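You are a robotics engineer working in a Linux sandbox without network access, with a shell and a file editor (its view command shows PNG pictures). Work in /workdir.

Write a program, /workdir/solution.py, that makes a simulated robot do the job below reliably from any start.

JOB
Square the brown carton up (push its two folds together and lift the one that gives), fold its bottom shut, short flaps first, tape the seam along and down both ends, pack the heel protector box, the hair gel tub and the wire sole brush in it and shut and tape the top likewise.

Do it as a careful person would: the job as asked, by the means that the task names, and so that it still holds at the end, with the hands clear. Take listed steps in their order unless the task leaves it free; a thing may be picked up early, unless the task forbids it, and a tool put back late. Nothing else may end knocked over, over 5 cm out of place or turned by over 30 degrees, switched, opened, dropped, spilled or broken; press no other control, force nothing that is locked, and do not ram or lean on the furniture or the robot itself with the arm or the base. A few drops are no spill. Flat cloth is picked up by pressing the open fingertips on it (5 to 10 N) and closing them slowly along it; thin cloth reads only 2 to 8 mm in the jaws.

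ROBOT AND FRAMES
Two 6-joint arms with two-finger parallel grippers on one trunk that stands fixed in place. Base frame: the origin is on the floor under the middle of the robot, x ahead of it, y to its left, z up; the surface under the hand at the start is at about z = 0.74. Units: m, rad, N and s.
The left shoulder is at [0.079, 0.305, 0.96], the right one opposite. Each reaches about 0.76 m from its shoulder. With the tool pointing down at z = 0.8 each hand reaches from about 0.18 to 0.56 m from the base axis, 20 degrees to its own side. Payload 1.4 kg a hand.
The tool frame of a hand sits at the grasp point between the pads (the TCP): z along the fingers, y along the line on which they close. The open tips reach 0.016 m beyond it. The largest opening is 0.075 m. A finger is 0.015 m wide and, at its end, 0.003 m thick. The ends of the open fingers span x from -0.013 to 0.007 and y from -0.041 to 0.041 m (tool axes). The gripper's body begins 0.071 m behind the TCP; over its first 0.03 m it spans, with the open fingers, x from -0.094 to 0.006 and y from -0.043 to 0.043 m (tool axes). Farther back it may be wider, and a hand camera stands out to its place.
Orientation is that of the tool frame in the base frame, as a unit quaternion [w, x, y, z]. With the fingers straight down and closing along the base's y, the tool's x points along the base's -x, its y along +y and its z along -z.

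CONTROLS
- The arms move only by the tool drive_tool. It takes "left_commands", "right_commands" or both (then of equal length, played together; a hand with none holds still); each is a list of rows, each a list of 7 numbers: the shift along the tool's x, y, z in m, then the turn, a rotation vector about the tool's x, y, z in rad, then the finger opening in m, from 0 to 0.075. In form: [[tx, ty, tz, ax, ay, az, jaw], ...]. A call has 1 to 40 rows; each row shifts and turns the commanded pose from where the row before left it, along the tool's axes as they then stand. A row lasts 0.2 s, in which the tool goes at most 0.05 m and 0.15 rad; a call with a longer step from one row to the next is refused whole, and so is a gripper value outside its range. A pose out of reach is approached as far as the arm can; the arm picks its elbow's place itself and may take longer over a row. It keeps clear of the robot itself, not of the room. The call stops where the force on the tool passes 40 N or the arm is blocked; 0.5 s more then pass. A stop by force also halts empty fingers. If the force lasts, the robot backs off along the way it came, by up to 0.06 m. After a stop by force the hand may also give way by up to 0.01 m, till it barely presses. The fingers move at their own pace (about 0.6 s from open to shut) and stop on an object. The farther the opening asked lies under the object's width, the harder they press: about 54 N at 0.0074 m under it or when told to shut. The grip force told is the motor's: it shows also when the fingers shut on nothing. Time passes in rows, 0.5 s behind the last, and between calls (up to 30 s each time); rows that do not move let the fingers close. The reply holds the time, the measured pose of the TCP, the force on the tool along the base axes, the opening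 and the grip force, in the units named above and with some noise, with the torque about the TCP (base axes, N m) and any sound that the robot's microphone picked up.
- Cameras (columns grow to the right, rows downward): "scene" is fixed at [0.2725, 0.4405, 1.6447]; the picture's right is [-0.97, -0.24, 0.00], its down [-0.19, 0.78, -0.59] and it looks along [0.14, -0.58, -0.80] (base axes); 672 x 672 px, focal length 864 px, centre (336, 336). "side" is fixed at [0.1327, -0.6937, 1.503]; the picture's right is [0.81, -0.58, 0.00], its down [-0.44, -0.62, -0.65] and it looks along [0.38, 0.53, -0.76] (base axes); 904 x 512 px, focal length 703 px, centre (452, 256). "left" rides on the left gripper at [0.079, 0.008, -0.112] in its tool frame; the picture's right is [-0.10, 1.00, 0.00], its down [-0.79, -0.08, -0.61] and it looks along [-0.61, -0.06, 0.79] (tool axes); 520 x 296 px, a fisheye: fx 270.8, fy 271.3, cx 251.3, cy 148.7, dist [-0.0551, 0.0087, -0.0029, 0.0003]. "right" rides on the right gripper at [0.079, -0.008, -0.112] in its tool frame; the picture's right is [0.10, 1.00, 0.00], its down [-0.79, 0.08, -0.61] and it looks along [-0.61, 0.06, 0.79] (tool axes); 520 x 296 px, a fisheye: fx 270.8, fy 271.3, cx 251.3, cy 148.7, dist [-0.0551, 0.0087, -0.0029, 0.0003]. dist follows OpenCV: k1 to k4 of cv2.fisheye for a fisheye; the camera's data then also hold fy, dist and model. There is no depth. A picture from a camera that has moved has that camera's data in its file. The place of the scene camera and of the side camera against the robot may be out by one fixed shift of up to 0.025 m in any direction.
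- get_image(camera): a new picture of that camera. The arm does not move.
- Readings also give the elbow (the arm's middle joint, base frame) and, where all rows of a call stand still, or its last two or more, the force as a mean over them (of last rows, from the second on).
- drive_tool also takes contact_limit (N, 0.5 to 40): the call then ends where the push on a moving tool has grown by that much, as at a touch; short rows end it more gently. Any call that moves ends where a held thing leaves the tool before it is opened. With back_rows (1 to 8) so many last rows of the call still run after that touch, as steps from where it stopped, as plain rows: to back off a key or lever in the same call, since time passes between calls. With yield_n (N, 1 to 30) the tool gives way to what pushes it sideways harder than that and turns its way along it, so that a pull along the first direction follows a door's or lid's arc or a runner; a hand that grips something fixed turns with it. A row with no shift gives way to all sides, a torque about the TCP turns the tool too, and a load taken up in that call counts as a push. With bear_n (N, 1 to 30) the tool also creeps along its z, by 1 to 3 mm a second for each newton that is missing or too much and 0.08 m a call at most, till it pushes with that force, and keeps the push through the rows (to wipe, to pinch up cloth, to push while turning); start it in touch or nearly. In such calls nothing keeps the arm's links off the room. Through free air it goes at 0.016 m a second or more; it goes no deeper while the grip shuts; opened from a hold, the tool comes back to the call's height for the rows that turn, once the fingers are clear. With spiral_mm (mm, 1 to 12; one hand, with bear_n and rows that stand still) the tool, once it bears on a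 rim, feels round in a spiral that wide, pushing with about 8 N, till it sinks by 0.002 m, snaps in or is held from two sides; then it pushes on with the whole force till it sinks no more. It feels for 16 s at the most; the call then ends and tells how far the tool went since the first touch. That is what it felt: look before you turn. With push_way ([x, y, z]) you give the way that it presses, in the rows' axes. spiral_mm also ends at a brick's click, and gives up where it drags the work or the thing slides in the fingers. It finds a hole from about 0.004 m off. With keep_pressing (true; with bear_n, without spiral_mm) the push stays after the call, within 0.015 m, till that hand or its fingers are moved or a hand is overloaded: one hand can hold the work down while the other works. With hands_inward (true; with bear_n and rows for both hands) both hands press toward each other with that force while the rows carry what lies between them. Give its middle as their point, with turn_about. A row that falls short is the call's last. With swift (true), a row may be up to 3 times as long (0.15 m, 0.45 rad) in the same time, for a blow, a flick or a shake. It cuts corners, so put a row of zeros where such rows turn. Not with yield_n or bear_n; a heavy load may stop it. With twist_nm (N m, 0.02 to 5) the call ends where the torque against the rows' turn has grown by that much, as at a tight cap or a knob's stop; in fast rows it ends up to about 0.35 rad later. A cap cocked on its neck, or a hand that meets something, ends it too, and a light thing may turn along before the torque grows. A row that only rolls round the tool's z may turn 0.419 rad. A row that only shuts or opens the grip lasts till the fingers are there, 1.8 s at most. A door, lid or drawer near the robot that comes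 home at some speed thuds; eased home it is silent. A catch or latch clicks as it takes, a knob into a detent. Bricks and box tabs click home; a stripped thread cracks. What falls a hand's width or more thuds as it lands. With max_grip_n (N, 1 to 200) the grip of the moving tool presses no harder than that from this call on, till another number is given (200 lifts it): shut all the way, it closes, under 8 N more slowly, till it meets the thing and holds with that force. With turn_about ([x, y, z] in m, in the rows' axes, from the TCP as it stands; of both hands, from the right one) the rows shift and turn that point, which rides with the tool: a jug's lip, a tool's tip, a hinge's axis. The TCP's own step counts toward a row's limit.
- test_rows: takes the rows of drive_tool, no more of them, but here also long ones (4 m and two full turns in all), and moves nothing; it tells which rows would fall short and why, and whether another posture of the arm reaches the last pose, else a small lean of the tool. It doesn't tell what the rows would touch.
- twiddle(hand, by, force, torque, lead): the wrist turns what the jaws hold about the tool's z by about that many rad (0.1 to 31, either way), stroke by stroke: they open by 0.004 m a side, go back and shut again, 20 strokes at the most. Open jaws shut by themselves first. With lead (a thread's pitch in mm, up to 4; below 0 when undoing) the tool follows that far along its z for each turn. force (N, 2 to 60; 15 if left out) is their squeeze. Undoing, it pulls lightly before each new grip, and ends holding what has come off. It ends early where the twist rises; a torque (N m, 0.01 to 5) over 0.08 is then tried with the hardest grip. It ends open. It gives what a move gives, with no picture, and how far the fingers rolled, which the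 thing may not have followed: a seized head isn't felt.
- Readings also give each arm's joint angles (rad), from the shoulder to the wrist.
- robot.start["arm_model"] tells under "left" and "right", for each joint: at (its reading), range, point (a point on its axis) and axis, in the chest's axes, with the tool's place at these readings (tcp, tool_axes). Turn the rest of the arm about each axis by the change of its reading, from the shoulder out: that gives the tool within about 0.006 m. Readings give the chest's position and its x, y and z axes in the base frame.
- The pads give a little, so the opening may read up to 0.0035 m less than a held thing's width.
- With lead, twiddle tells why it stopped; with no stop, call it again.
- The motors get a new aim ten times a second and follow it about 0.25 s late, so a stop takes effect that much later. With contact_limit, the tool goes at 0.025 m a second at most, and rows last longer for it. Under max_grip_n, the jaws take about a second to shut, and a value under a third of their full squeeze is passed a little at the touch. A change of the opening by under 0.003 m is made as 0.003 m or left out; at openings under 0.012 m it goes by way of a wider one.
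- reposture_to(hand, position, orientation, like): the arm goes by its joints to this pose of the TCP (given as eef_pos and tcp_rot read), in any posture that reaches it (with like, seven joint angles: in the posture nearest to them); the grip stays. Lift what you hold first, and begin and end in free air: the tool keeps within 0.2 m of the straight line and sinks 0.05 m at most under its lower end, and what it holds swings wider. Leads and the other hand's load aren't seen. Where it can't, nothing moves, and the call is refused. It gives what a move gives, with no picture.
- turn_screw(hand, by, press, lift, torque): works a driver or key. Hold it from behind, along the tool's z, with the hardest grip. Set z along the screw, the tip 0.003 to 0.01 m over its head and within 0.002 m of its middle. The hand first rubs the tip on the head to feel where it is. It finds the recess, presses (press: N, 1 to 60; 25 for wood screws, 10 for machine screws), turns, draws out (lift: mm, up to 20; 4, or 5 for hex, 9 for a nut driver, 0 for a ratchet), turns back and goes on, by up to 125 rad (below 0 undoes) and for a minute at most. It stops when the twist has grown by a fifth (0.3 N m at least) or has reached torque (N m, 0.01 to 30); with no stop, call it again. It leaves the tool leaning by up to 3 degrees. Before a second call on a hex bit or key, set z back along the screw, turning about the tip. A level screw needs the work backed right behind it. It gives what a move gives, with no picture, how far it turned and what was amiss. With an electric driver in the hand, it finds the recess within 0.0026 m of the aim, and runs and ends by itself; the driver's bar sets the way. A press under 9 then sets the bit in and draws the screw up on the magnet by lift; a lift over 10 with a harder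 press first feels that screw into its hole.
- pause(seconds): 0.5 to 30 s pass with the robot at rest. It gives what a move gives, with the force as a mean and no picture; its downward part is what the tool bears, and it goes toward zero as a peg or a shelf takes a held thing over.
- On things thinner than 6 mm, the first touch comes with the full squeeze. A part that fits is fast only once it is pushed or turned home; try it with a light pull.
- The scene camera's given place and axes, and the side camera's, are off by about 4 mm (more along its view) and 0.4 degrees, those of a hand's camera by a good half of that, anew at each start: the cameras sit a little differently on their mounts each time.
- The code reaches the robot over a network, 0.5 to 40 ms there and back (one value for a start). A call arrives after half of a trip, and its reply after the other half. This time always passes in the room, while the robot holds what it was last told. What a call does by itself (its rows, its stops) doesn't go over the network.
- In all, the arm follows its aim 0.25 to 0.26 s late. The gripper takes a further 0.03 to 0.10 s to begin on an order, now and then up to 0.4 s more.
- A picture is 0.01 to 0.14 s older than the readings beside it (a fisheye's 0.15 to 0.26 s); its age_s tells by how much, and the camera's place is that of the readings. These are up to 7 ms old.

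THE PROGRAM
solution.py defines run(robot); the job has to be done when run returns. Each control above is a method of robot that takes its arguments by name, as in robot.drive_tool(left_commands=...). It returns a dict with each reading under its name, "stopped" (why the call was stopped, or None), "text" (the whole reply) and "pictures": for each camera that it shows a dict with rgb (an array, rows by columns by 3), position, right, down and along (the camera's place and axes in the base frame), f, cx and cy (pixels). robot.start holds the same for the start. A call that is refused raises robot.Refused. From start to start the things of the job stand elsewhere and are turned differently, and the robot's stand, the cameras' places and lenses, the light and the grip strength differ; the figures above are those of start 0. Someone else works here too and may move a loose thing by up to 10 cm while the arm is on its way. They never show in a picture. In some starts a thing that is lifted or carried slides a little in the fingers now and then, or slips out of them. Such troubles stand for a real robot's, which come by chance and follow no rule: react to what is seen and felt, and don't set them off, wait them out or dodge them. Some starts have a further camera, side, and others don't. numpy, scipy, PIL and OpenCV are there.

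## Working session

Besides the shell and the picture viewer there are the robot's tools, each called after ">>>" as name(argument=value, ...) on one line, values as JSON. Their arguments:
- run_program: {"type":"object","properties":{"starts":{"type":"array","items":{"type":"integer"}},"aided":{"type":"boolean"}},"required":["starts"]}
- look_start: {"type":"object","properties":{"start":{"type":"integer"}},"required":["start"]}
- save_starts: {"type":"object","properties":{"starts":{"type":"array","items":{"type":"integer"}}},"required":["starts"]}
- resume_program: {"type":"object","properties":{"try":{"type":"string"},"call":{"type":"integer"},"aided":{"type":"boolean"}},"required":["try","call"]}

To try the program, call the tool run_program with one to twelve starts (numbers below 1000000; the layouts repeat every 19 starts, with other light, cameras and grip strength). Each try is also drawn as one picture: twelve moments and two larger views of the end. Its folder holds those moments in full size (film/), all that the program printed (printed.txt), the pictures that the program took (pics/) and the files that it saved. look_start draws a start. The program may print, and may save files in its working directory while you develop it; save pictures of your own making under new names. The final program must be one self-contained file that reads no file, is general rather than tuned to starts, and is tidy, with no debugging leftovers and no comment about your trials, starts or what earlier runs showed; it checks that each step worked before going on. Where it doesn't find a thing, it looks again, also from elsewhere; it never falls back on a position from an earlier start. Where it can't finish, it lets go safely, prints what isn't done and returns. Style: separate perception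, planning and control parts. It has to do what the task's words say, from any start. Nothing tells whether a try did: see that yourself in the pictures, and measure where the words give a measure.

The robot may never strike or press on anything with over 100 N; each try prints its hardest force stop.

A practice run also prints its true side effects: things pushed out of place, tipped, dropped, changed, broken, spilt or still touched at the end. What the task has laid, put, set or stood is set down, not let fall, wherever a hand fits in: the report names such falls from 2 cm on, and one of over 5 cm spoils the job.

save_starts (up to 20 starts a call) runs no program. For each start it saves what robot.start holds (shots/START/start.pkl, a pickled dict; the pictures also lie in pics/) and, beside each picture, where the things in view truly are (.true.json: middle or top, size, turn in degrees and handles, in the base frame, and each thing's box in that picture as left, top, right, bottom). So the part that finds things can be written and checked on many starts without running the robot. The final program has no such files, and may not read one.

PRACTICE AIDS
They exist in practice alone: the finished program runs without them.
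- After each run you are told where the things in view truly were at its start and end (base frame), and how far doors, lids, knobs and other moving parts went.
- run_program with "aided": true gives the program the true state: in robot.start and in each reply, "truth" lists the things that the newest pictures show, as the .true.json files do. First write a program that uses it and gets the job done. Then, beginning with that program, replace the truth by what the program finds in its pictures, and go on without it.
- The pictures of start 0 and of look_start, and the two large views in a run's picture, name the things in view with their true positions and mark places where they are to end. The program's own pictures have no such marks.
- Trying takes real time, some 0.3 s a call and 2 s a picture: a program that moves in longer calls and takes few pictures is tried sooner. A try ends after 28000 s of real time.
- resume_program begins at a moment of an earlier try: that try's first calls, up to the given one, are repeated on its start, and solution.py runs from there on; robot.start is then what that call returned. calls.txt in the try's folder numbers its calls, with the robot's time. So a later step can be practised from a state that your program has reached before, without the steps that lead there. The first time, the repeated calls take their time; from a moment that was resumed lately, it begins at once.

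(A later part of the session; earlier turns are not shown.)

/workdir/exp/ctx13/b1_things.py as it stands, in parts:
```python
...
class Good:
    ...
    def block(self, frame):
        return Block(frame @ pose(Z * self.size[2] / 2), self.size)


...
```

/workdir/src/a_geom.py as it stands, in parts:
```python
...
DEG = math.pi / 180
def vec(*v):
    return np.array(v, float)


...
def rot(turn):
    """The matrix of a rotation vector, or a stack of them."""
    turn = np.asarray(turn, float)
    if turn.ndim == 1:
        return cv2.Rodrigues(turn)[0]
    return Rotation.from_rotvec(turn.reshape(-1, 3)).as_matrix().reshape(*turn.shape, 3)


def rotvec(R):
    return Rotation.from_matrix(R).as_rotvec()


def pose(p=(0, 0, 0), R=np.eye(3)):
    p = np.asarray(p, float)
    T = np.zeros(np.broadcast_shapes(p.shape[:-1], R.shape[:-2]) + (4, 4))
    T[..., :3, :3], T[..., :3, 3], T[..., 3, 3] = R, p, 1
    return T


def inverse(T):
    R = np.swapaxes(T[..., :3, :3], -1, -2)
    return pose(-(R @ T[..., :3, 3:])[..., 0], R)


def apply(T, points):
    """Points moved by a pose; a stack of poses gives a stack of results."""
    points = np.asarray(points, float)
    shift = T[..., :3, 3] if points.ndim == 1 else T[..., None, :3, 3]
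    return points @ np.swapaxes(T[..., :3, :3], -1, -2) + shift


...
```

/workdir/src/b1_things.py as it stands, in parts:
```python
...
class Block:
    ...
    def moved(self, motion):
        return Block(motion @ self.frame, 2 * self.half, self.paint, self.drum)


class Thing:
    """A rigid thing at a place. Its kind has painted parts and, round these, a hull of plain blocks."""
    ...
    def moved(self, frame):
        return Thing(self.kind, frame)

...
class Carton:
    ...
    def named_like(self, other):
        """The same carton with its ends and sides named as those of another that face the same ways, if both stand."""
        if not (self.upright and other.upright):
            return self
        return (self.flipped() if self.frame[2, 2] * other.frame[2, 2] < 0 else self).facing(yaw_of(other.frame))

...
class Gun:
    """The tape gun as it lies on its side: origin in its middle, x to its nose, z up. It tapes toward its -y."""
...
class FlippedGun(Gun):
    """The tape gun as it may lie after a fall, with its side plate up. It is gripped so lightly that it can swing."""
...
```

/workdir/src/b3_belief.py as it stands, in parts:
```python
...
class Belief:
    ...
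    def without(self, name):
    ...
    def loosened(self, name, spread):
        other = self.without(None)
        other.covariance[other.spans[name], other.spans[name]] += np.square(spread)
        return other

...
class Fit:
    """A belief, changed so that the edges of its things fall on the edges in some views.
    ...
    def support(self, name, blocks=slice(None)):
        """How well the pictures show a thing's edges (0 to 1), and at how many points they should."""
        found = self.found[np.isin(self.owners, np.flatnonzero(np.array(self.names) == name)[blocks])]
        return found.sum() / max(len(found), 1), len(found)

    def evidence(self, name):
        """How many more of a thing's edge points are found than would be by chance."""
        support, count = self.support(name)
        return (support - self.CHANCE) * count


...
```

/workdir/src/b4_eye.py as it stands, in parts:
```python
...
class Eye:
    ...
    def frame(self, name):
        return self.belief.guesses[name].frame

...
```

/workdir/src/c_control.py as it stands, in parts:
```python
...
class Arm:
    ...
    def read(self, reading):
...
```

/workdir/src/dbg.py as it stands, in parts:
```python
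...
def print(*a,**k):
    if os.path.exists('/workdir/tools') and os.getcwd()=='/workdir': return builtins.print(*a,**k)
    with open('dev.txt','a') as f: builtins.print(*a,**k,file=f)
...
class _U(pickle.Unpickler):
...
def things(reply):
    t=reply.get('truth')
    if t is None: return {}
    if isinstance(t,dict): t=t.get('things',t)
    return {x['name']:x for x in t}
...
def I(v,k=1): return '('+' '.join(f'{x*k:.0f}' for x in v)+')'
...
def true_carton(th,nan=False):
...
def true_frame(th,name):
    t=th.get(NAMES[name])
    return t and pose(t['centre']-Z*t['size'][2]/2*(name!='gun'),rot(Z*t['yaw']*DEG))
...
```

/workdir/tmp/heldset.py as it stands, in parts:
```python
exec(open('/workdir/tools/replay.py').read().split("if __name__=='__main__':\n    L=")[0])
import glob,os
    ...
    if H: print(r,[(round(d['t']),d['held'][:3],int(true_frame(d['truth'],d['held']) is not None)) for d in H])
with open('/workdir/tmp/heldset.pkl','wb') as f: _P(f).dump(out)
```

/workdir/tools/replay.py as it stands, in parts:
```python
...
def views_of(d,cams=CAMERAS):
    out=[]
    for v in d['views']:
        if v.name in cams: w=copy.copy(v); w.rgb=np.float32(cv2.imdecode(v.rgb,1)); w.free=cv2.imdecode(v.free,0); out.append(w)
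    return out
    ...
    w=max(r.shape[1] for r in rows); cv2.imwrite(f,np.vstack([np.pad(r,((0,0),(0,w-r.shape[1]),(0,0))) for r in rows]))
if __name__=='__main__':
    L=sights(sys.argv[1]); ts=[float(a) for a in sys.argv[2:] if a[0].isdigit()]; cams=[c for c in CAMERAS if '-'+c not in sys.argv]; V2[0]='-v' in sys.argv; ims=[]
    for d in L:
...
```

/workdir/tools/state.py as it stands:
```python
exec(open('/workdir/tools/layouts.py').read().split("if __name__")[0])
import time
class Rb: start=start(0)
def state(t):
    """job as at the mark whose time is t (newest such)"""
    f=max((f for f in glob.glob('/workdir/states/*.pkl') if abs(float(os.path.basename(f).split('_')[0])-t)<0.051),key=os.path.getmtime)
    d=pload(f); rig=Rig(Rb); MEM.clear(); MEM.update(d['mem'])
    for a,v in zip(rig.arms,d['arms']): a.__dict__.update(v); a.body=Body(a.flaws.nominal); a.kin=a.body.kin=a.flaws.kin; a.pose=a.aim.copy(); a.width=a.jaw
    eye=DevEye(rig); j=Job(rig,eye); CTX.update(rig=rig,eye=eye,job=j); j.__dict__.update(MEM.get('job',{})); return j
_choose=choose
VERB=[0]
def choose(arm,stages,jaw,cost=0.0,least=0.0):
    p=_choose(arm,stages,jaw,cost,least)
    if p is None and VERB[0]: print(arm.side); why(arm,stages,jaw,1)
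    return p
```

```bash
cd /workdir && grep -n "def true_frame" -A16 src/dbg.py; grep -n "def carton_error" -A14 src/dbg.py; cat > tmp/heldev.py <<'E'
exec(open('/workdir/tools/replay.py').read().split("if __name__=='__main__':\n    L=")[0])
H=[d for d in _U(open('/workdir/tmp/heldset.pkl','rb')).load() if d['held']=='gun']
for d in H:
    g=d['prior'].guesses['gun'].frame; hold=inverse(d['tools']['right'])@g
    dev=Gun.TAPING[0]@hold  # in the gun's frame
    s=f"{d['run']} {d['t']:.0f} prior vs nominal {I(apply(dev,Gun.TAPING[0][:3,3])-Gun.TAPING[0][:3,3],1000)} {I(rotvec(dev[:3,:3])/DEG)}"
    T=true_frame(d['truth'],'gun')
    if T is not None:
        dev=Gun.TAPING[0]@inverse(d['tools']['right'])@T
        s+=f" true vs nominal {I(apply(dev,Gun.TAPING[0][:3,3])-Gun.TAPING[0][:3,3],1000)} {I(rotvec(dev[:3,:3])/DEG)}"
    print(s.replace('-0','0'))
E
python3 tmp/heldev.py | cut -c1-150
```

```text
173:def true_frame(th,name):
174-    t=th.get(NAMES[name])
175-    return t and pose(t['centre']-Z*t['size'][2]/2*(name!='gun'),rot(Z*t['yaw']*DEG))
176-def carton_error(c,th):
177-    t=true_carton(th,True)
178-    if t is None: return None,None
179-    t=named_like(t,c.frame[:3,:3])
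180-    return t,np.concatenate([(c.frame[:3,3]-t.frame[:3,3])*1000,[gap(c.frame,t.frame)[1]/DEG,(c.skew-t.skew)/DEG],np.nan_to_num(c.flaps[1]-t.flaps[1])/DEG])
181-def errors(eye,th,every=False):
182-    s=''
183-    for n in (TUB.name,'board'):
184-        if eye.knows(n) and true_frame(th,n) is not None and eye.fit.support(n)[0]>0.4: CTX['gauge']=(eye.frame(n)-true_frame(th,n))[:3,3]*(1,1,0)
185-    g=CTX.get('gauge',np.zeros(3))
186-    for n,t in eye.belief.things().items():
187-        t=t.moved(shifted(t.frame,-g))
188-        sup=eye.fit.support(n); tag=f"[{sup[0]:.2f} {sup[1]}]"
189-        if n=='carton':
176:def carton_error(c,th):
177-    t=true_carton(th,True)
178-    if t is None: return None,None
179-    t=named_like(t,c.frame[:3,:3])
180-    return t,np.concatenate([(c.frame[:3,3]-t.frame[:3,3])*1000,[gap(c.frame,t.frame)[1]/DEG,(c.skew-t.skew)/DEG],np.nan_to_num(c.flaps[1]-t.flaps[1])/DEG])
181-def errors(eye,th,every=False):
182-    s=''
183-    for n in (TUB.name,'board'):
184-        if eye.knows(n) and true_frame(th,n) is not None and eye.fit.support(n)[0]>0.4: CTX['gauge']=(eye.frame(n)-true_frame(th,n))[:3,3]*(1,1,0)
185-    g=CTX.get('gauge',np.zeros(3))
186-    for n,t in eye.belief.things().items():
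187-        t=t.moved(shifted(t.frame,-g))
188-        sup=eye.fit.support(n); tag=f"[{sup[0]:.2f} {sup[1]}]"
189-        if n=='carton':
190-            T,e=carton_error(t,th)
094_start7 324 prior vs nominal (0 1 1) (0 0 0) true vs nominal (47 18 54) (-115 -22 115)
094_start7 640 prior vs nominal (0 -1 2) (0 0 0) true vs nominal (49 48 42) (118 -15 -119)
094_start7 813 prior vs nominal (0 0 3) (0 0 0) true vs nominal (49 69 -1) (81 -61 -80)
096_start7 332 prior vs nominal (-1 1 0) (0 0 0) true vs nominal (45 -30 15) (-65 -72 65)
096_start7 894 prior vs nominal (0 0 1) (-1 0 0) true vs nominal (47 69 7) (88 -55 -87)
097_start0 314 prior vs nominal (0 -1 3) (0 0 0) true vs nominal (47 58 36) (110 -29 -110)
097_start20 311 prior vs nominal (1 1 0) (0 0 0) true vs nominal (46 29 50) (-123 -9 123)
097_start20 851 prior vs nominal (0 -2 3) (-1 0 0) true vs nominal (46 16 52) (-116 -21 115)
097_start21 377 prior vs nominal (-1 -2 2) (0 0 1) true vs nominal (45 69 9) (89 -53 -88)
097_start23 457 prior vs nominal (1 1 3) (0 0 0) true vs nominal (48 13 54) (-112 -28 112)
097_start23 941 prior vs nominal (-1 1 1) (0 0 0) true vs nominal (48 44 46) (123 -8 -123)
098_start21 379 prior vs nominal (-1 -1 0) (0 0 0) true vs nominal (46 70 5) (88 -54 -86)
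099_start21 381 prior vs nominal (-1 -3 4) (0 0 1) true vs nominal (45 70 9) (87 -55 -85)
100_start24 311 prior vs nominal (0 -1 0) (0 0 0) true vs nominal (49 39 45) (126 -2 -126)
100_start24 784 prior vs nominal (1 0 2) (0 0 0) true vs nominal (44 38 17) (126 -1 -126)
100_start24 917 prior vs nominal (0 0 1) (0 0 0) true vs nominal (47 56 36) (114 -23 -114)
100_start27 342 prior vs nominal (3 -1 4) (0 0 0) true vs nominal (47 58 38) (110 -29 -109)
100_start27 873 prior vs nominal (1 1 3) (0 0 0) true vs nominal (45 55 39) (114 -24 -113)
100_start28 360 prior vs nominal (2 2 2) (0 0 0) true vs nominal (47 48 43) (118 -17 -118)
100_start28 877 prior vs nominal (0 -1 3) (0 0 0) true vs nominal (46 59 32) (107 -33 -107)
100_start29 344 prior vs nominal (1 1 1) (0 0 0) true vs nominal (48 32 45) (-126 -4 126)
100_start29 857 prior vs nominal (1 -1 -1) (0 0 1) true vs nominal (55 39 40) (124 -6 -124)
100_start30 303 prior vs nominal (0 0 0) (0 0 0) true vs nominal (48 39 41) (125 -3 -125)
104_start33 346 prior vs nominal (-1 -1 3) (0 0 0) true vs nominal (42 65 23) (98 -44 -98)
104_start33 901 prior vs nominal (0 1 1) (0 0 0) true vs nominal (43 66 17) (96 -46 -96)
104_start34 352 prior vs nominal (1 1 1) (0 0 1) true vs nominal (55 43 44) (125 -4 -125)
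104_start34 884 prior vs nominal (1 1 1) (0 0 0) true vs nominal (48 57 40) (115 -23 -114)
104_start35 320 prior vs nominal (-1 -1 2) (0 0 1) true vs nominal (48 70 9) (88 -54 -87)
104_start35 852 prior vs nominal (1 0 0) (0 0 0) true vs nominal (48 57 35) (112 -27 -110)
104_start35 977 prior vs nominal (-1 0 2) (0 0 0) true vs nominal (48 61 30) (106 -34 -106)
104_start36 326 prior vs nominal (-1 1 1) (0 0 0) true vs nominal (44 51 43) (116 -20 -116)
104_start36 889 prior vs nominal (-1 1 2) (0 0 0) true vs nominal (46 51 42) (116 -21 -115)
104_start36 1033 prior vs nominal (1 0 1) (0 0 0) true vs nominal (48 68 16) (94 -49 -94)
105_start22 320 prior vs nominal (3 2 -1) (0 0 2) true vs nominal (49 68 11) (93 -48 -92)
105_start22 805 prior vs nominal (4 1 1) (0 0 1) true vs nominal (50 69 -1) (83 -58 -81)
105_start22 940 prior vs nominal (2 1 0) (0 0 1) true vs nominal (47 70 7) (89 -53 -88)
105_start22 1088 prior vs nominal (1 0 0) (0 0 1) true vs nominal (47 69 4) (87 -55 -85)
105_start37 370 prior vs nominal (-1 -2 0) (0 0 1) true vs nominal (44 58 33) (111 -28 -110)
105_start45 360 prior vs nominal (-1 0 2) (0 0 1) true vs nominal (44 61 35) (107 -33 -106)
105_start50 327 prior vs nominal (1 0 3) (0 0 1) true vs nominal (47 60 31) (107 -34 -106)
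105_start50 831 prior vs nominal (0 1 0) (0 0 1) true vs nominal (43 66 9) (93 -49 -91)
106_start41 345 prior vs nominal (2 -1 1) (0 0 2) true vs nominal (46 69 17) (96 -46 -94)
106_start41 875 prior vs nominal (1 -1 1) (0 0 2) true vs nominal (46 70 -10) (75 -65 -72)
106_start44 341 prior vs nominal (-1 -1 2) (0 0 0) true vs nominal (45 52 42) (116 -21 -115)
106_start56 352 prior vs nominal (1 1 4) (0 0 0) true vs nominal (44 53 43) (116 -21 -115)
106_start56 854 prior vs nominal (0 0 0) (0 0 0) true vs nominal (44 66 16) (96 -47 -95)
106_start64 362 prior vs nominal (1 -2 1) (0 0 1) true vs nominal (45 50 40) (117 -17 -116)
112_start51 366 prior vs nominal (3 0 2) (0 0 1)
112_start51 934 prior vs nominal (0 0 2) (0 0 1)
112_start57 380 prior vs nominal (2 -1 4) (0 0 0)
112_start57 846 prior vs nominal (0 -2 2) (0 0 0)
112_start60 363 prior vs nominal (2 0 4) (0 0 2)
112_start60 904 prior vs nominal (3 0 3) (0 0 1)
112_start63 315 prior vs nominal (1 -1 1) (0 0 0)
112_start63 841 prior vs nominal (1 1 1) (0 0 0)
112_start63 1024 prior vs nominal (2 0 3) (0 0 0)
112_start63 1125 prior vs nominal (1 0 1) (0 0 0)
112_start63 1273 prior vs nominal (0 1 0) (0 0 0)
112_start63 1418 prior vs nominal (0 0 1) (0 0 1)
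113_start100 324 prior vs nominal (1 0 2) (0 0 0)
113_start100 926 prior vs nominal (1 -1 5) (-1 0 1)
113_start103 338 prior vs nominal (1 -1 1) (0 0 1)
113_start103 926 prior vs nominal (2 -1 0) (0 0 1)
113_start104 398 prior vs nominal (1 -2 0) (0 0 1)
113_start104 941 prior vs nominal (0 -1 2) (0 0 0)
113_start96 339 prior vs nominal (3 -1 3) (0 0 1)
113_start96 482 prior vs nominal (1 0 0) (0 0 1)
113_start96 647 prior vs nominal (0 -1 2) (0 0 1)
113_start96 797 prior vs nominal (0 -1 3) (0 0 1)
113_start96 1166 prior vs nominal (1 -2 4) (0 0 1)
113_start97 351 prior vs nominal (2 -2 0) (0 0 1)
113_start99 362 prior vs nominal (1 0 1) (0 0 1)
113_start99 865 prior vs nominal (0 1 1) (0 0 0)
115_start96 477 prior vs nominal (1 -1 1) (0 0 1) true vs nominal (48 51 38) (118 -16 -118)
118_start105 412 prior vs nominal (0 0 0) (0 0 0)
118_start107 321 prior vs nominal (2 0 1) (0 0 1)
118_start107 818 prior vs nominal (0 0 0) (0 0 1)
118_start109 311 prior vs nominal (2 1 2) (0 0 1)
118_start109 468 prior vs nominal (0 1 2) (0 0 1)
118_start109 617 prior vs nominal (-1 -1 1) (0 0 1)
118_start109 855 prior vs nominal (1 -2 2) (0 0 1)
118_start109 965 prior vs nominal (1 0 1) (0 0 1)
118_start109 1075 prior vs nominal (0 0 0) (0 0 1)
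118_start109 1185 prior vs nominal (1 -1 4) (-1 0 1)
118_start110 341 prior vs nominal (2 -1 1) (0 0 1)
118_start110 893 prior vs nominal (0 -1 2) (0 0 1)
118_start111 680 prior vs nominal (-1 -1 1) (0 0 0)
118_start111 1286 prior vs nominal (1 0 3) (0 0 1)
118_start112 319 prior vs nominal (2 0 -1) (0 0 0)
118_start112 873 prior vs nominal (1 -1 0) (0 0 1)
118_start113 504 prior vs nominal (-1 -1 1) (0 0 0)
118_start113 990 prior vs nominal (1 0 0) (0 0 1)
118_start116 402 prior vs nominal (0 -1 1) (0 0 1)
118_start116 949 prior vs nominal (1 -1 4) (0 0 1)
118_start116 1083 prior vs nominal (3 2 0) (0 0 1)
```

```bash
cd /workdir && cat > tmp/heldev.py <<'E'
exec(open('/workdir/tools/replay.py').read().split("if __name__=='__main__':\n    L=")[0])
H=[d for d in _U(open('/workdir/tmp/heldset.pkl','rb')).load() if d['held']=='gun']
H=[d for d in H if int(d['run'][:3])>=100][int(sys.argv[1])::2]
def play(tool,origin,sh,tu):
    axes=tool[:3,:3]; turns=axes*tu*DEG
    return np.block([[axes*sh,np.cross(turns.T,origin-tool[:3,3]).T],[np.zeros((3,3)),turns]])
for d in H:
    views=views_of(d); p=d['prior']; g=p.guesses['gun'].frame; tool=d['tools']['right']
    for name in p.things(): p=p.loosened(name,np.pad((0.002,0.002,0,0,0,0.015),(0,len(p.spans[name])-6)))
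    q=p.without(None); R=play(tool,g[:3,3],vec(0.003,0.002,0.003),vec(1,2,1)); ix=np.ix_(q.spans['gun'],q.spans['gun']); q.covariance[ix]=R@R.T
    T=true_frame(d['truth'],'gun'); C=true_carton(d['truth'],True) if T is not None else None
    s=f"{d['run'][:3]}_{d['run'][9:]:3s} {d['t']:4.0f}"
    if C is not None: C=named_like(C,p.guesses['carton'].frame[:3,:3])
    def tell(b,fit=None):
        rel=inverse(b.guesses['carton'].frame)@b.guesses['gun'].frame
        o=f" |{I(apply(rel,Gun.ROLLER)-(0.144,0,0),1000):11s}"
        if C is not None: o+=f"e{I(rel[:3,3]-apply(inverse(C.frame),T[:3,3]),1000):10s}"
        if fit: o+=f" {fit.score-base:3.0f} {fit.support('gun')[0]:.2f}"
        return o
    A=Fit(p,views); base=A.score; B=Fit(q,views); Cc=Fit(q,views,(8,5))
    print((s+tell(p)+tell(A.belief,A)+tell(B.belief,B)+tell(Cc.belief,Cc)).replace('-0','0'),flush=True)
E
(python3 tmp/heldev.py 0 > tmp/h0.txt 2>&1 & python3 tmp/heldev.py 1 > tmp/h1.txt 2>&1; wait); sort tmp/h0.txt tmp/h1.txt | cut -c1-160
```

```text
100_24   311 |(0 0 -1) e(-4 -4 1)  |(4 16 -2)  e(0 -1 0)     0 0.42 |(4 16 -2)  e(0 -1 0)    -6 0.42 |(3 15 -1)  e(0 -1 1)   -30 0.34
100_24   784 |(-1 -2 -3) e(0 -33 -5) |(-1 42 3)  e(1 0 0)      0 0.44 |(0 29 -2)  e(0 -17 -4) -105 0.13 |(-1 2 -4)  e(0 -31 -6) -109 0.09
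100_24   917 |(0 -2 -2) e(-2 1 1)   |(3 0 -3)   e(0 2 1)     0 0.43 |(3 0 -3)   e(0 2 1)    0 0.43 |(3 1 -3)   e(0 2 1)    -2 0.43
100_27   342 |(-1 -1 -2) e(-3 1 -3)  |(0 3 2)   e(-1 1 1)     0 0.49 |(0 3 2)   e(-1 1 1)    -1 0.49 |(0 3 2)   e(-1 1 1)    32 0.48
100_27   873 |(-1 -3 -3) e(-1 -2 -2) |(-1 4 0)   e(-1 2 1)     0 0.52 |(-1 4 0)   e(-1 2 1)     0 0.52 |(-1 4 0)   e(-2 2 1)    -4 0.51
100_28   360 |(2 -1 -2)  e(1 -4 -3)  |(4 1 0)   e(1 -2 -1)    0 0.37 |(3 1 0)   e(1 -2 -2)    0 0.37 |(4 1 0)   e(1 -2 -1)    2 0.37
100_28   877 |(-1 0 -1) e(-4 -2 0)  |(4 0 -1)  e(0 -3 0)     0 0.44 |(4 0 -1)  e(0 -2 0)    -3 0.44 |(4 0 -1)  e(0 -2 0)    -9 0.45
100_29   344 |(1 0 -1)   e(-1 -5 -1) |(3 13 0)   e(2 -2 0)     0 0.49 |(3 13 0)   e(2 -2 0)    -3 0.49 |(3 13 0)   e(2 -2 0)  -22 0.49
100_29   857 |(1 2 0)   e(-1 -3 8)  |(2 10 -6)  e(1 0 1)     0 0.53 |(2 10 -6)  e(0 0 1)    -2 0.53 |(2 10 -6)  e(0 1 2)   -57 0.39
100_30   303 |(-1 -1 -2) e(-1 -8 1)  |(2 26 -1)  e(1 -3 1)     0 0.47 |(2 27 -1)  e(1 -1 2)   -11 0.46 |(1 20 1)   e(-1 -5 4)  -64 0.25
104_33   346 |(-1 -1 -1) e(-1 -1 -6) |(0 4 4)   e(3 -1 -2)    0 0.52 |(0 4 3)    e(3 -1 -2)   -4 0.52 |(0 4 3)    e(3 -1 -2)  -13 0.52
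104_33   901 |(1 -2 -1)  e(1 -5 -3)  |(-1 3 4)   e(2 -2 0)     0 0.53 |(0 3 3)   e(2 -2 0)    -1 0.52 |(0 2 3)   e(2 -2 0)     2 0.52
104_34   352 |(1 1 0)    e(-2 -9 8)  |(2 25 -4)  e(-1 -1 3)    0 0.56 |(2 25 -4)  e(-1 -1 2)   -6 0.55 |(2 23 -2)  e(0 -3 5)  -48 0.42
104_34   884 |(-1 0 0)  e(-2 3 1)   |(1 1 1)    e(0 3 1)     0 0.59 |(1 1 1)    e(0 3 1)    -2 0.59 |(1 1 1)    e(0 3 1)    0 0.59
104_35   320 |(0 -1 -1) e(-2 -1 1)  |(2 1 -1)   e(0 -1 1)     0 0.60 |(2 1 -1)   e(0 -1 1)    -2 0.60 |(2 1 -1)   e(1 -1 1)     0 0.60
104_35   852 |(-1 1 1)   e(-3 -1 3)  |(-1 3 1)   e(-2 0 3)     0 0.58 |(-1 3 1)   e(-2 0 3)   -2 0.57 |(-1 3 1)   e(-2 0 3)    -7 0.57
104_35   977 |(1 -1 -2)  e(-2 2 1)   |(2 1 -3)   e(0 4 -1)     0 0.59 |(2 1 -3)   e(0 4 -1)    -1 0.59 |(3 1 -3)   e(0 3 -1)     1 0.59
104_36   326 |(-1 -1 -1) e(1 -1 -4)  |(-2 1 2)   e(2 1 -2)     0 0.57 |(-2 2 2)   e(2 1 -2)    0 0.57 |(-1 1 2)   e(2 1 -2)   -15 0.57
104_36   889 |(1 1 -1)   e(2 -9 3)   |(-1 1 1)   e(2 -6 4)     0 0.59 |(-1 2 0)   e(2 -6 4)     1 0.59 |(-1 2 0)   e(2 -6 4)     3 0.60
104_36  1033 |(1 -2 -1)  e(1 1 -2)   |(1 -1 0)  e(2 2 -2)     0 0.59 |(1 -1 0)  e(2 2 -1)    0 0.59 |(1 -1 0)  e(2 2 -1)    -2 0.59
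105_22   320 |(1 -2 -1)  e(4 0 -1)  |(-9 3 3)   e(0 -1 1)    0 0.43 |(-8 3 2)   e(-1 -1 0)   -1 0.44 |(-8 3 2)   e(0 -1 1)   -4 0.44
105_22   805 |(0 -1 -2) e(1 -1 -2)  |(-7 0 3)   e(2 -1 1)     0 0.48 |(-6 1 2)   e(0 -1 1)     1 0.48 |(-6 1 1)   e(0 -1 1)   -1 0.48
105_22   940 |(0 0 -1) e(1 1 -3)   |(-7 2 4)   e(1 0 0)     0 0.47 |(-6 2 3)   e(-1 1 0)   -1 0.48 |(-5 2 2)   e(-2 1 0)   -3 0.48
105_22  1088 |(0 1 1)   e(0 -2 2)   |(-4 -2 -2) e(0 -1 -1)   0 0.48 |(-4 -2 -2) e(0 -2 0)   3 0.49 |(-3 -2 -2) e(0 -2 0)   2 0.50
105_37   370 |(-1 1 -1)  e(-1 -4 -3) |(-1 6 5)   e(0 -3 1)    0 0.51 |(-1 6 4)   e(-1 -2 1)   -8 0.50 |(-1 6 4)   e(0 -2 1)   -7 0.50
105_45   360 |(1 -2 0)  e(0 -1 -5) |(2 1 3)    e(2 2 -2)     0 0.52 |(2 1 3)    e(2 2 -2)    0 0.51 |(2 1 3)    e(1 2 -2)     1 0.52
105_50   327 |(0 -1 -1) e(0 -4 -2)  |(0 3 1)   e(2 -1 -1)    0 0.46 |(1 3 1)    e(2 -1 -1)   -2 0.46 |(2 2 1)    e(2 -2 -1)    1 0.46
105_50   831 |(-3 -2 -1) e(1 -3 1)   |(-2 1 0)   e(1 0 3)     0 0.50 |(-2 1 0)   e(1 -1 2)    -2 0.50 |(-2 1 0)   e(1 -1 2)    -3 0.50
106_41   345 |(0 0 1)    e(0 0 -5) |(-3 2 5)   e(0 -2 -2)    0 0.53 |(-3 2 4)   e(0 -2 -3)  -2 0.53 |(-3 2 5)   e(0 -2 -3) -17 0.52
106_41   875 |(0 -1 1)  e(-1 5 -3)  |(-5 -1 4)  e(-1 3 -2)    0 0.49 |(-4 -1 4)  e(-1 3 -2)   -3 0.49 |(-5 -1 4)  e(-2 3 -2)  -16 0.49
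106_44   341 |(0 1 -2)  e(-2 -3 -2) |(0 6 0)    e(0 0 -1)    0 0.57 |(0 6 0)    e(0 0 -1)    2 0.57 |(0 6 0)    e(0 0 -1)   9 0.57
106_56   352 |(0 1 -1)  e(0 -4 -7)  |(-1 5 6)   e(1 -3 -1)    0 0.42 |(-1 5 5)   e(1 -3 -1)   -5 0.42 |(0 5 5)   e(1 -3 -1)   -6 0.41
106_56   854 |(0 -1 -1)  e(0 -6 -4)  |(-1 4 3)   e(1 -3 0)    0 0.46 |(0 4 3)   e(1 -3 0)   -1 0.46 |(-1 4 3)   e(1 -2 0)   -5 0.46
106_64   362 |(-1 -1 -1) e(-4 -6 -4) |(0 12 3)  e(-2 0 0)   0 0.52 |(0 12 4)  e(-2 0 0)    1 0.53 |(0 12 4)   e(-1 -1 0)   -5 0.52
112_51   366 |(0 0 -1)  |(-6 2 0)     0 0.45 |(-2 1 -1)    -6 0.44 |(-2 2 -1)    -2 0.45
112_51   934 |(-2 -1 -4)  |(-4 2 -2)     0 0.52 |(-3 2 -2)     3 0.52 |(-2 2 -2)    0 0.52
112_57   380 |(-2 -2 -3)  |(1 10 -1)     0 0.45 |(1 10 -1)    -2 0.45 |(1 10 -1)    -6 0.44
112_57   846 |(0 -2 -1)   |(2 -1 1)      0 0.52 |(2 -1 1)     -2 0.51 |(2 0 1)      2 0.51
112_60   363 |(1 1 0)     |(-2 5 5)      0 0.57 |(-1 5 4)     -1 0.58 |(-1 5 4)     -7 0.57
112_60   904 |(3 0 0)    |(2 4 2)       0 0.55 |(3 4 2)      -2 0.55 |(3 3 2)       5 0.55
112_63   315 |(0 -1 -2)  |(0 4 1)      0 0.55 |(0 4 0)      -2 0.56 |(0 4 0)      5 0.56
112_63   841 |(-1 0 -2)  |(-3 -3 1)     0 0.54 |(-3 -2 1)   -24 0.54 |(-3 -2 0)   -24 0.54
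112_63  1024 |(-1 0 -1)   |(-11 14 0)   0 0.55 |(-11 13 0)   2 0.55 |(-9 11 0)  -16 0.55
112_63  1125 |(-2 -1 -2)  |(-6 3 2)      0 0.62 |(-6 3 2)     -1 0.62 |(-6 4 2)      7 0.63
112_63  1273 |(0 0 -2)   |(-3 4 0)     0 0.60 |(-3 4 0)    -1 0.60 |(-3 3 0)     4 0.60
112_63  1418 |(0 -1 -1)   |(-2 -1 2)     0 0.58 |(-2 -1 2)    -3 0.58 |(-2 -1 2)    -1 0.58
113_100  324 |(1 -1 -2)   |(2 3 0)       0 0.47 |(2 3 0)     -3 0.46 |(2 3 0)       3 0.46
113_100  926 |(-1 -1 -1)  |(0 2 0)      0 0.50 |(0 2 0)     3 0.50 |(0 2 0)    0 0.50
113_103  338 |(1 0 -1)    |(-3 4 3)      0 0.53 |(-3 4 3)     -1 0.52 |(-2 5 3)     -7 0.53
113_103  926 |(-1 -2 -2)  |(-6 -1 2)     0 0.54 |(-5 -1 1)    -1 0.54 |(-6 0 1)    -4 0.54
113_104  398 |(1 0 -1)   |(-1 4 2)      0 0.45 |(0 4 1)     -2 0.45 |(0 3 1)       1 0.45
113_104  941 |(-1 -1 0)  |(-2 2 2)      0 0.47 |(-1 2 2)     -1 0.48 |(-1 2 2)     -4 0.48
113_96   339 |(-1 0 -1)  |(0 0 0)      0 0.49 |(0 0 0)      2 0.49 |(0 -1 0)     4 0.48
113_96   482 |(-1 -1 -1)  |(-1 9 -1)     0 0.48 |(-1 9 -1)    -1 0.49 |(-1 10 -1)   -7 0.49
113_96   647 |(-1 -1 -1)  |(0 0 1)       0 0.56 |(0 1 0)     1 0.57 |(1 0 -1)    -3 0.56
113_96   797 |(1 0 -1)   |(-1 3 1)      0 0.61 |(-1 3 1)     -3 0.60 |(-1 2 0)     -4 0.59
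113_96  1166 |(-4 0 -2)  |(-3 2 0)     0 0.55 |(-3 3 0)    0 0.55 |(-3 2 0)     -4 0.54
113_97   351 |(-1 -1 0)   |(-1 0 1)      0 0.35 |(0 0 1)     -1 0.34 |(0 0 1)     -2 0.35
113_99   362 |(-1 -1 -3)  |(0 3 1)      0 0.42 |(0 3 0)     -1 0.42 |(0 2 0)    -1 0.43
113_99   865 |(1 0 0)    |(2 2 1)       0 0.44 |(2 2 1)      -4 0.44 |(1 3 1)      -3 0.44
115_96   477 |(-1 -1 -1) e(-4 0 0)  |(1 8 -1)   e(-3 2 0)     0 0.48 |(1 8 -1)   e(-3 2 0)     1 0.48 |(0 9 -1)   e(-3 3 0)    -1 0.49
118_105  412 |(-2 0 -1)  |(2 5 2)       0 0.53 |(2 5 1)      -3 0.54 |(2 5 1)     -12 0.52
118_107  321 |(2 -1 -1)   |(3 2 2)       0 0.49 |(4 2 2)      -3 0.49 |(4 2 2)      -3 0.49
118_107  818 |(-1 0 0)   |(1 2 2)       0 0.49 |(1 2 2)      -2 0.48 |(1 2 2)     -28 0.48
118_109  311 |(0 -1 -2)  |(-6 -23 1)    0 0.41 |(-5 2 1)     11 0.44 |(-5 0 1)     16 0.45
118_109  468 |(-1 -1 0)  |(-5 -13 2)    0 0.45 |(-5 -12 2)  -12 0.44 |(-5 0 2)     -4 0.42
118_109  617 |(0 -1 0)   |(-2 -12 2)    0 0.43 |(-1 -11 2)  -10 0.42 |(-1 -1 2)    -2 0.42
118_109  855 |(3 0 -1)   |(-2 3 3)      0 0.55 |(-2 3 3)     -2 0.55 |(-1 3 3)     -6 0.55
118_109  965 |(0 -1 -2)   |(-3 1 1)      0 0.52 |(-3 1 1)      3 0.52 |(-3 1 1)    -11 0.52
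118_109 1075 |(3 1 0)    |(0 3 2)      0 0.53 |(0 3 2)      -2 0.53 |(0 3 2)    -16 0.53
118_109 1185 |(3 -1 -1)   |(2 2 2)       0 0.52 |(2 2 2)       1 0.52 |(2 2 1)     -17 0.51
118_110  341 |(2 0 1)     |(2 -2 1)      0 0.41 |(2 -2 1)     -1 0.40 |(2 -2 1)     0 0.40
118_110  893 |(0 0 0)  |(1 -2 0)     0 0.43 |(1 -2 0)     0 0.42 |(1 -3 -1)   -48 0.42
118_111  680 |(0 1 0)     |(-2 2 3)      0 0.52 |(-2 2 3)     -2 0.51 |(-2 2 3)     -2 0.52
118_111 1286 |(2 -1 -1)   |(-2 0 1)     0 0.55 |(-1 0 1)    0 0.55 |(-1 0 1)      1 0.55
118_112  319 |(-1 0 0)  |(-1 -3 4)     0 0.44 |(-1 1 4)     13 0.46 |(-1 1 4)     -8 0.46
118_112  873 |(0 -1 -1)   |(1 -5 3)      0 0.44 |(2 -5 3)     -2 0.44 |(2 -5 3)      1 0.45
118_113  504 |(-1 0 -2)   |(0 1 0)      0 0.51 |(2 1 0)       2 0.52 |(2 1 1)       2 0.52
118_113  990 |(-1 -1 0)   |(-2 0 2)     0 0.59 |(-2 0 2)     2 0.59 |(-1 0 2)    0 0.58
118_116  402 |(-1 -1 -1)  |(-1 0 0)     0 0.51 |(-1 0 0)    -2 0.50 |(-1 0 0)    -3 0.51
118_116  949 |(1 0 0)   |(2 -1 1)      0 0.54 |(2 -1 1)     -1 0.54 |(2 0 1)     -2 0.55
118_116 1083 |(0 -2 -2)  |(-1 0 -1)     0 0.54 |(-1 0 -1)    1 0.54 |(-1 0 -1)    -8 0.53
```

```bash
cd /workdir && cat > tmp/heldev.py <<'E'
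exec(open('/workdir/tools/replay.py').read().split("if __name__=='__main__':\n    L=")[0])
H=[d for d in _U(open('/workdir/tmp/heldset.pkl','rb')).load() if d['held']=='gun']
H=[d for d in H if int(d['run'][:3])>=100][int(sys.argv[1])::2]
class Plated(Gun):
    parts=[p.moved(pose(R=rot(X*math.pi))) for p in FlippedGun.parts]
def play(tool,origin,sh,tu):
    axes=tool[:3,:3]; turns=axes*tu*DEG
    return np.block([[axes*sh,np.cross(turns.T,origin-tool[:3,3]).T],[np.zeros((3,3)),turns]])
for d in H:
    views=views_of(d); p=d['prior']; g=p.guesses['gun'].frame; tool=d['tools']['right']
    for name in p.things(): p=p.loosened(name,np.pad((0.002,0.002,0,0,0,0.015),(0,len(p.spans[name])-6)))
    q=p.without(None); R=play(tool,g[:3,3],vec(0.005,0.003,0.005),vec(0.8,4,1.2)); ix=np.ix_(q.spans['gun'],q.spans['gun']); q.covariance[ix]=R@R.T
    r=q.without(None); r.guesses['gun']=Thing(Plated,g)
    T=true_frame(d['truth'],'gun'); C=true_carton(d['truth'],True) if T is not None else None
    s=f"{d['run'][:3]}_{d['run'][9:]:3s} {d['t']:4.0f}"
    if C is not None: C=named_like(C,p.guesses['carton'].frame[:3,:3])
    def tell(b,fit=None):
        rel=inverse(b.guesses['carton'].frame)@b.guesses['gun'].frame
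        o=f" |{I(apply(rel,Gun.ROLLER)-(0.144,0,0),1000):11s}"
        if C is not None: o+=f"e{I(rel[:3,3]-apply(inverse(C.frame),T[:3,3]),1000):10s}"
        if fit: o+=f" {fit.evidence('gun'):3.0f} {fit.support('gun')[0]:.2f}"
        return o
    A=Fit(q,views); B=Fit(r,views); Cc=Fit(r,views,(8,5))
    print((s+tell(A.belief,A)+tell(B.belief,B)+tell(Cc.belief,Cc)).replace('-0','0'),flush=True)
E
(python3 tmp/heldev.py 0 > tmp/h0.txt 2>&1 & python3 tmp/heldev.py 1 > tmp/h1.txt 2>&1; wait); sort tmp/h0.txt tmp/h1.txt | cut -c1-160 | awk 'NR<12 || NR==13 || /^118_1(09|12)/ || /^112_(51|63|57)/ || /^113_9/ || /105_22/'
```

```text
100_24   311 |(4 16 -2)  e(0 -1 0)    61 0.42 |(4 15 -2)  e(0 0 0)   98 0.47 |(4 15 -2)  e(0 0 0)   71 0.41
100_24   784 |(1 48 3)   e(0 -4 0)   18 0.30 |(1 43 2)   e(1 -1 0)   77 0.42 |(-1 1 -6)  e(0 -31 -7) -63 0.10
100_24   917 |(3 0 -3)   e(0 2 1)    66 0.43 |(3 1 -3)   e(0 2 0)   107 0.45 |(3 1 -3)   e(0 2 0)   106 0.45
100_27   342 |(0 3 2)   e(-1 1 1)   100 0.49 |(0 3 1)    e(-1 1 0)   143 0.52 |(0 3 1)    e(-1 1 0)   140 0.52
100_27   873 |(-1 4 0)   e(-1 2 1)   107 0.52 |(-1 4 0)  e(-2 2 0)   135 0.53 |(-1 4 0)  e(-2 2 1)   136 0.53
100_28   360 |(3 1 0)   e(1 -2 -1)   39 0.37 |(3 2 0)   e(2 -3 -2)   99 0.47 |(4 2 0)   e(2 -2 -1)   98 0.46
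100_28   877 |(4 -1 -1)  e(0 -3 0)    67 0.45 |(4 0 -1)   e(0 -2 1)   107 0.47 |(4 0 -1)   e(0 -2 0)   108 0.48
100_29   344 |(3 13 0)   e(2 -2 0)    92 0.49 |(4 13 0)  e(2 -2 0)  136 0.53 |(4 13 0)  e(2 -2 0)  137 0.53
100_29   857 |(2 10 -6)  e(1 0 1)    95 0.53 |(2 11 -7)  e(1 0 1)   131 0.55 |(2 11 -6)  e(0 1 2)     91 0.45
100_30   303 |(3 27 -1)  e(1 -1 1)    62 0.45 |(2 28 -1)  e(1 -1 1)   104 0.49 |(0 18 1)  e(-1 -5 3)   22 0.30
104_33   346 |(0 4 3)    e(3 -1 -2)   94 0.52 |(0 3 3)    e(2 -1 -2)  142 0.56 |(0 3 3)    e(2 -1 -2)  142 0.56
104_34   352 |(2 25 -4)  e(-1 -1 2)  103 0.56 |(1 25 -5)  e(-1 -1 2)  133 0.57 |(2 24 -3)  e(0 -2 4)   82 0.45
105_22   320 |(-8 4 2)   e(-1 -1 1)   52 0.45 |(-8 2 2)   e(-1 -1 1)   78 0.47 |(-8 2 2)   e(-1 -1 1)   79 0.47
105_22   805 |(-6 1 2)   e(0 -1 1)   54 0.47 |(-6 1 2)   e(0 -1 1)    86 0.52 |(-6 1 2)   e(0 -2 1)    88 0.52
105_22   940 |(-6 2 3)   e(-1 1 0)   53 0.47 |(-6 1 3)   e(-2 0 0)  101 0.50 |(-6 1 3)   e(-2 0 0)  102 0.50
105_22  1088 |(-3 -2 -2) e(-1 -1 0)  59 0.49 |(-4 -1 -2) e(-1 -1 -1) 111 0.52 |(-4 -1 -2) e(-1 -1 -1) 111 0.52
112_51   366 |(-3 2 -1)    55 0.43 |(-2 3 -1)   107 0.49 |(-2 2 -1)   108 0.49
112_51   934 |(-3 2 -2)    82 0.52 |(-2 3 -2)   133 0.56 |(-2 3 -2)   137 0.57
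112_57   380 |(1 11 -1)    65 0.45 |(1 12 -1)    94 0.48 |(2 11 0)    92 0.48
112_57   846 |(2 -1 1)     90 0.52 |(2 0 1)    111 0.52 |(2 0 1)    108 0.51
112_63   315 |(0 4 0)      95 0.56 |(1 4 0)     106 0.55 |(1 5 0)    105 0.55
112_63   841 |(-3 -2 1)    84 0.54 |(-2 -1 1)    94 0.54 |(-3 -1 1)    95 0.55
112_63  1024 |(-11 13 0)  89 0.55 |(-10 14 0)  96 0.54 |(-8 12 -1)   95 0.54
112_63  1125 |(-6 3 2)    110 0.63 |(-5 4 1)    111 0.60 |(-6 4 1)    112 0.61
112_63  1273 |(-3 3 0)   111 0.59 |(-2 4 0)   136 0.56 |(-2 4 -1)   138 0.56
112_63  1418 |(-2 -1 2)   101 0.58 |(-1 0 2)   119 0.54 |(-1 0 2)   121 0.54
113_96   339 |(0 0 1)     68 0.49 |(0 0 1)      73 0.48 |(0 1 0)      73 0.48
113_96   482 |(-1 9 -1)    66 0.48 |(-1 9 -1)    93 0.49 |(-1 10 -1)   91 0.48
113_96   647 |(0 1 0)    101 0.56 |(0 0 0)    126 0.53 |(1 0 0)   126 0.53
113_96   797 |(-1 3 1)    118 0.60 |(0 2 0)    151 0.58 |(0 2 0)    151 0.58
113_96  1166 |(-3 3 0)    95 0.55 |(-3 3 0)   101 0.54 |(-3 2 0)    101 0.54
113_97   351 |(0 0 1)     38 0.35 |(0 1 1)     62 0.39 |(0 1 1)     60 0.38
113_99   362 |(-1 3 1)     75 0.42 |(-1 3 0)    128 0.48 |(0 2 0)   132 0.49
113_99   865 |(2 2 1)      79 0.44 |(2 2 0)     126 0.49 |(1 3 1)     125 0.49
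118_109  311 |(-6 -17 0)   36 0.36 |(-5 2 1)     82 0.48 |(-4 2 1)     79 0.47
118_109  468 |(-5 -12 2)   63 0.44 |(-6 4 2)     78 0.45 |(-5 3 3)     79 0.45
118_109  617 |(-1 -11 2)   54 0.42 |(1 3 2)      79 0.46 |(0 3 2)      78 0.45
118_109  855 |(-2 3 3)     80 0.55 |(-1 3 3)     90 0.52 |(-1 3 3)     91 0.53
118_109  965 |(-3 1 1)     90 0.52 |(-3 1 1)    127 0.52 |(-3 1 1)    128 0.52
118_109 1075 |(0 3 2)      94 0.53 |(1 2 1)     129 0.52 |(0 3 1)     127 0.52
118_109 1185 |(2 2 2)      86 0.52 |(2 1 1)     112 0.50 |(2 2 1)     113 0.51
118_112  319 |(-1 0 4)    77 0.47 |(0 2 4)     93 0.46 |(0 2 4)     94 0.46
118_112  873 |(1 -5 3)     61 0.45 |(3 1 2)      90 0.48 |(3 1 2)      89 0.48
```

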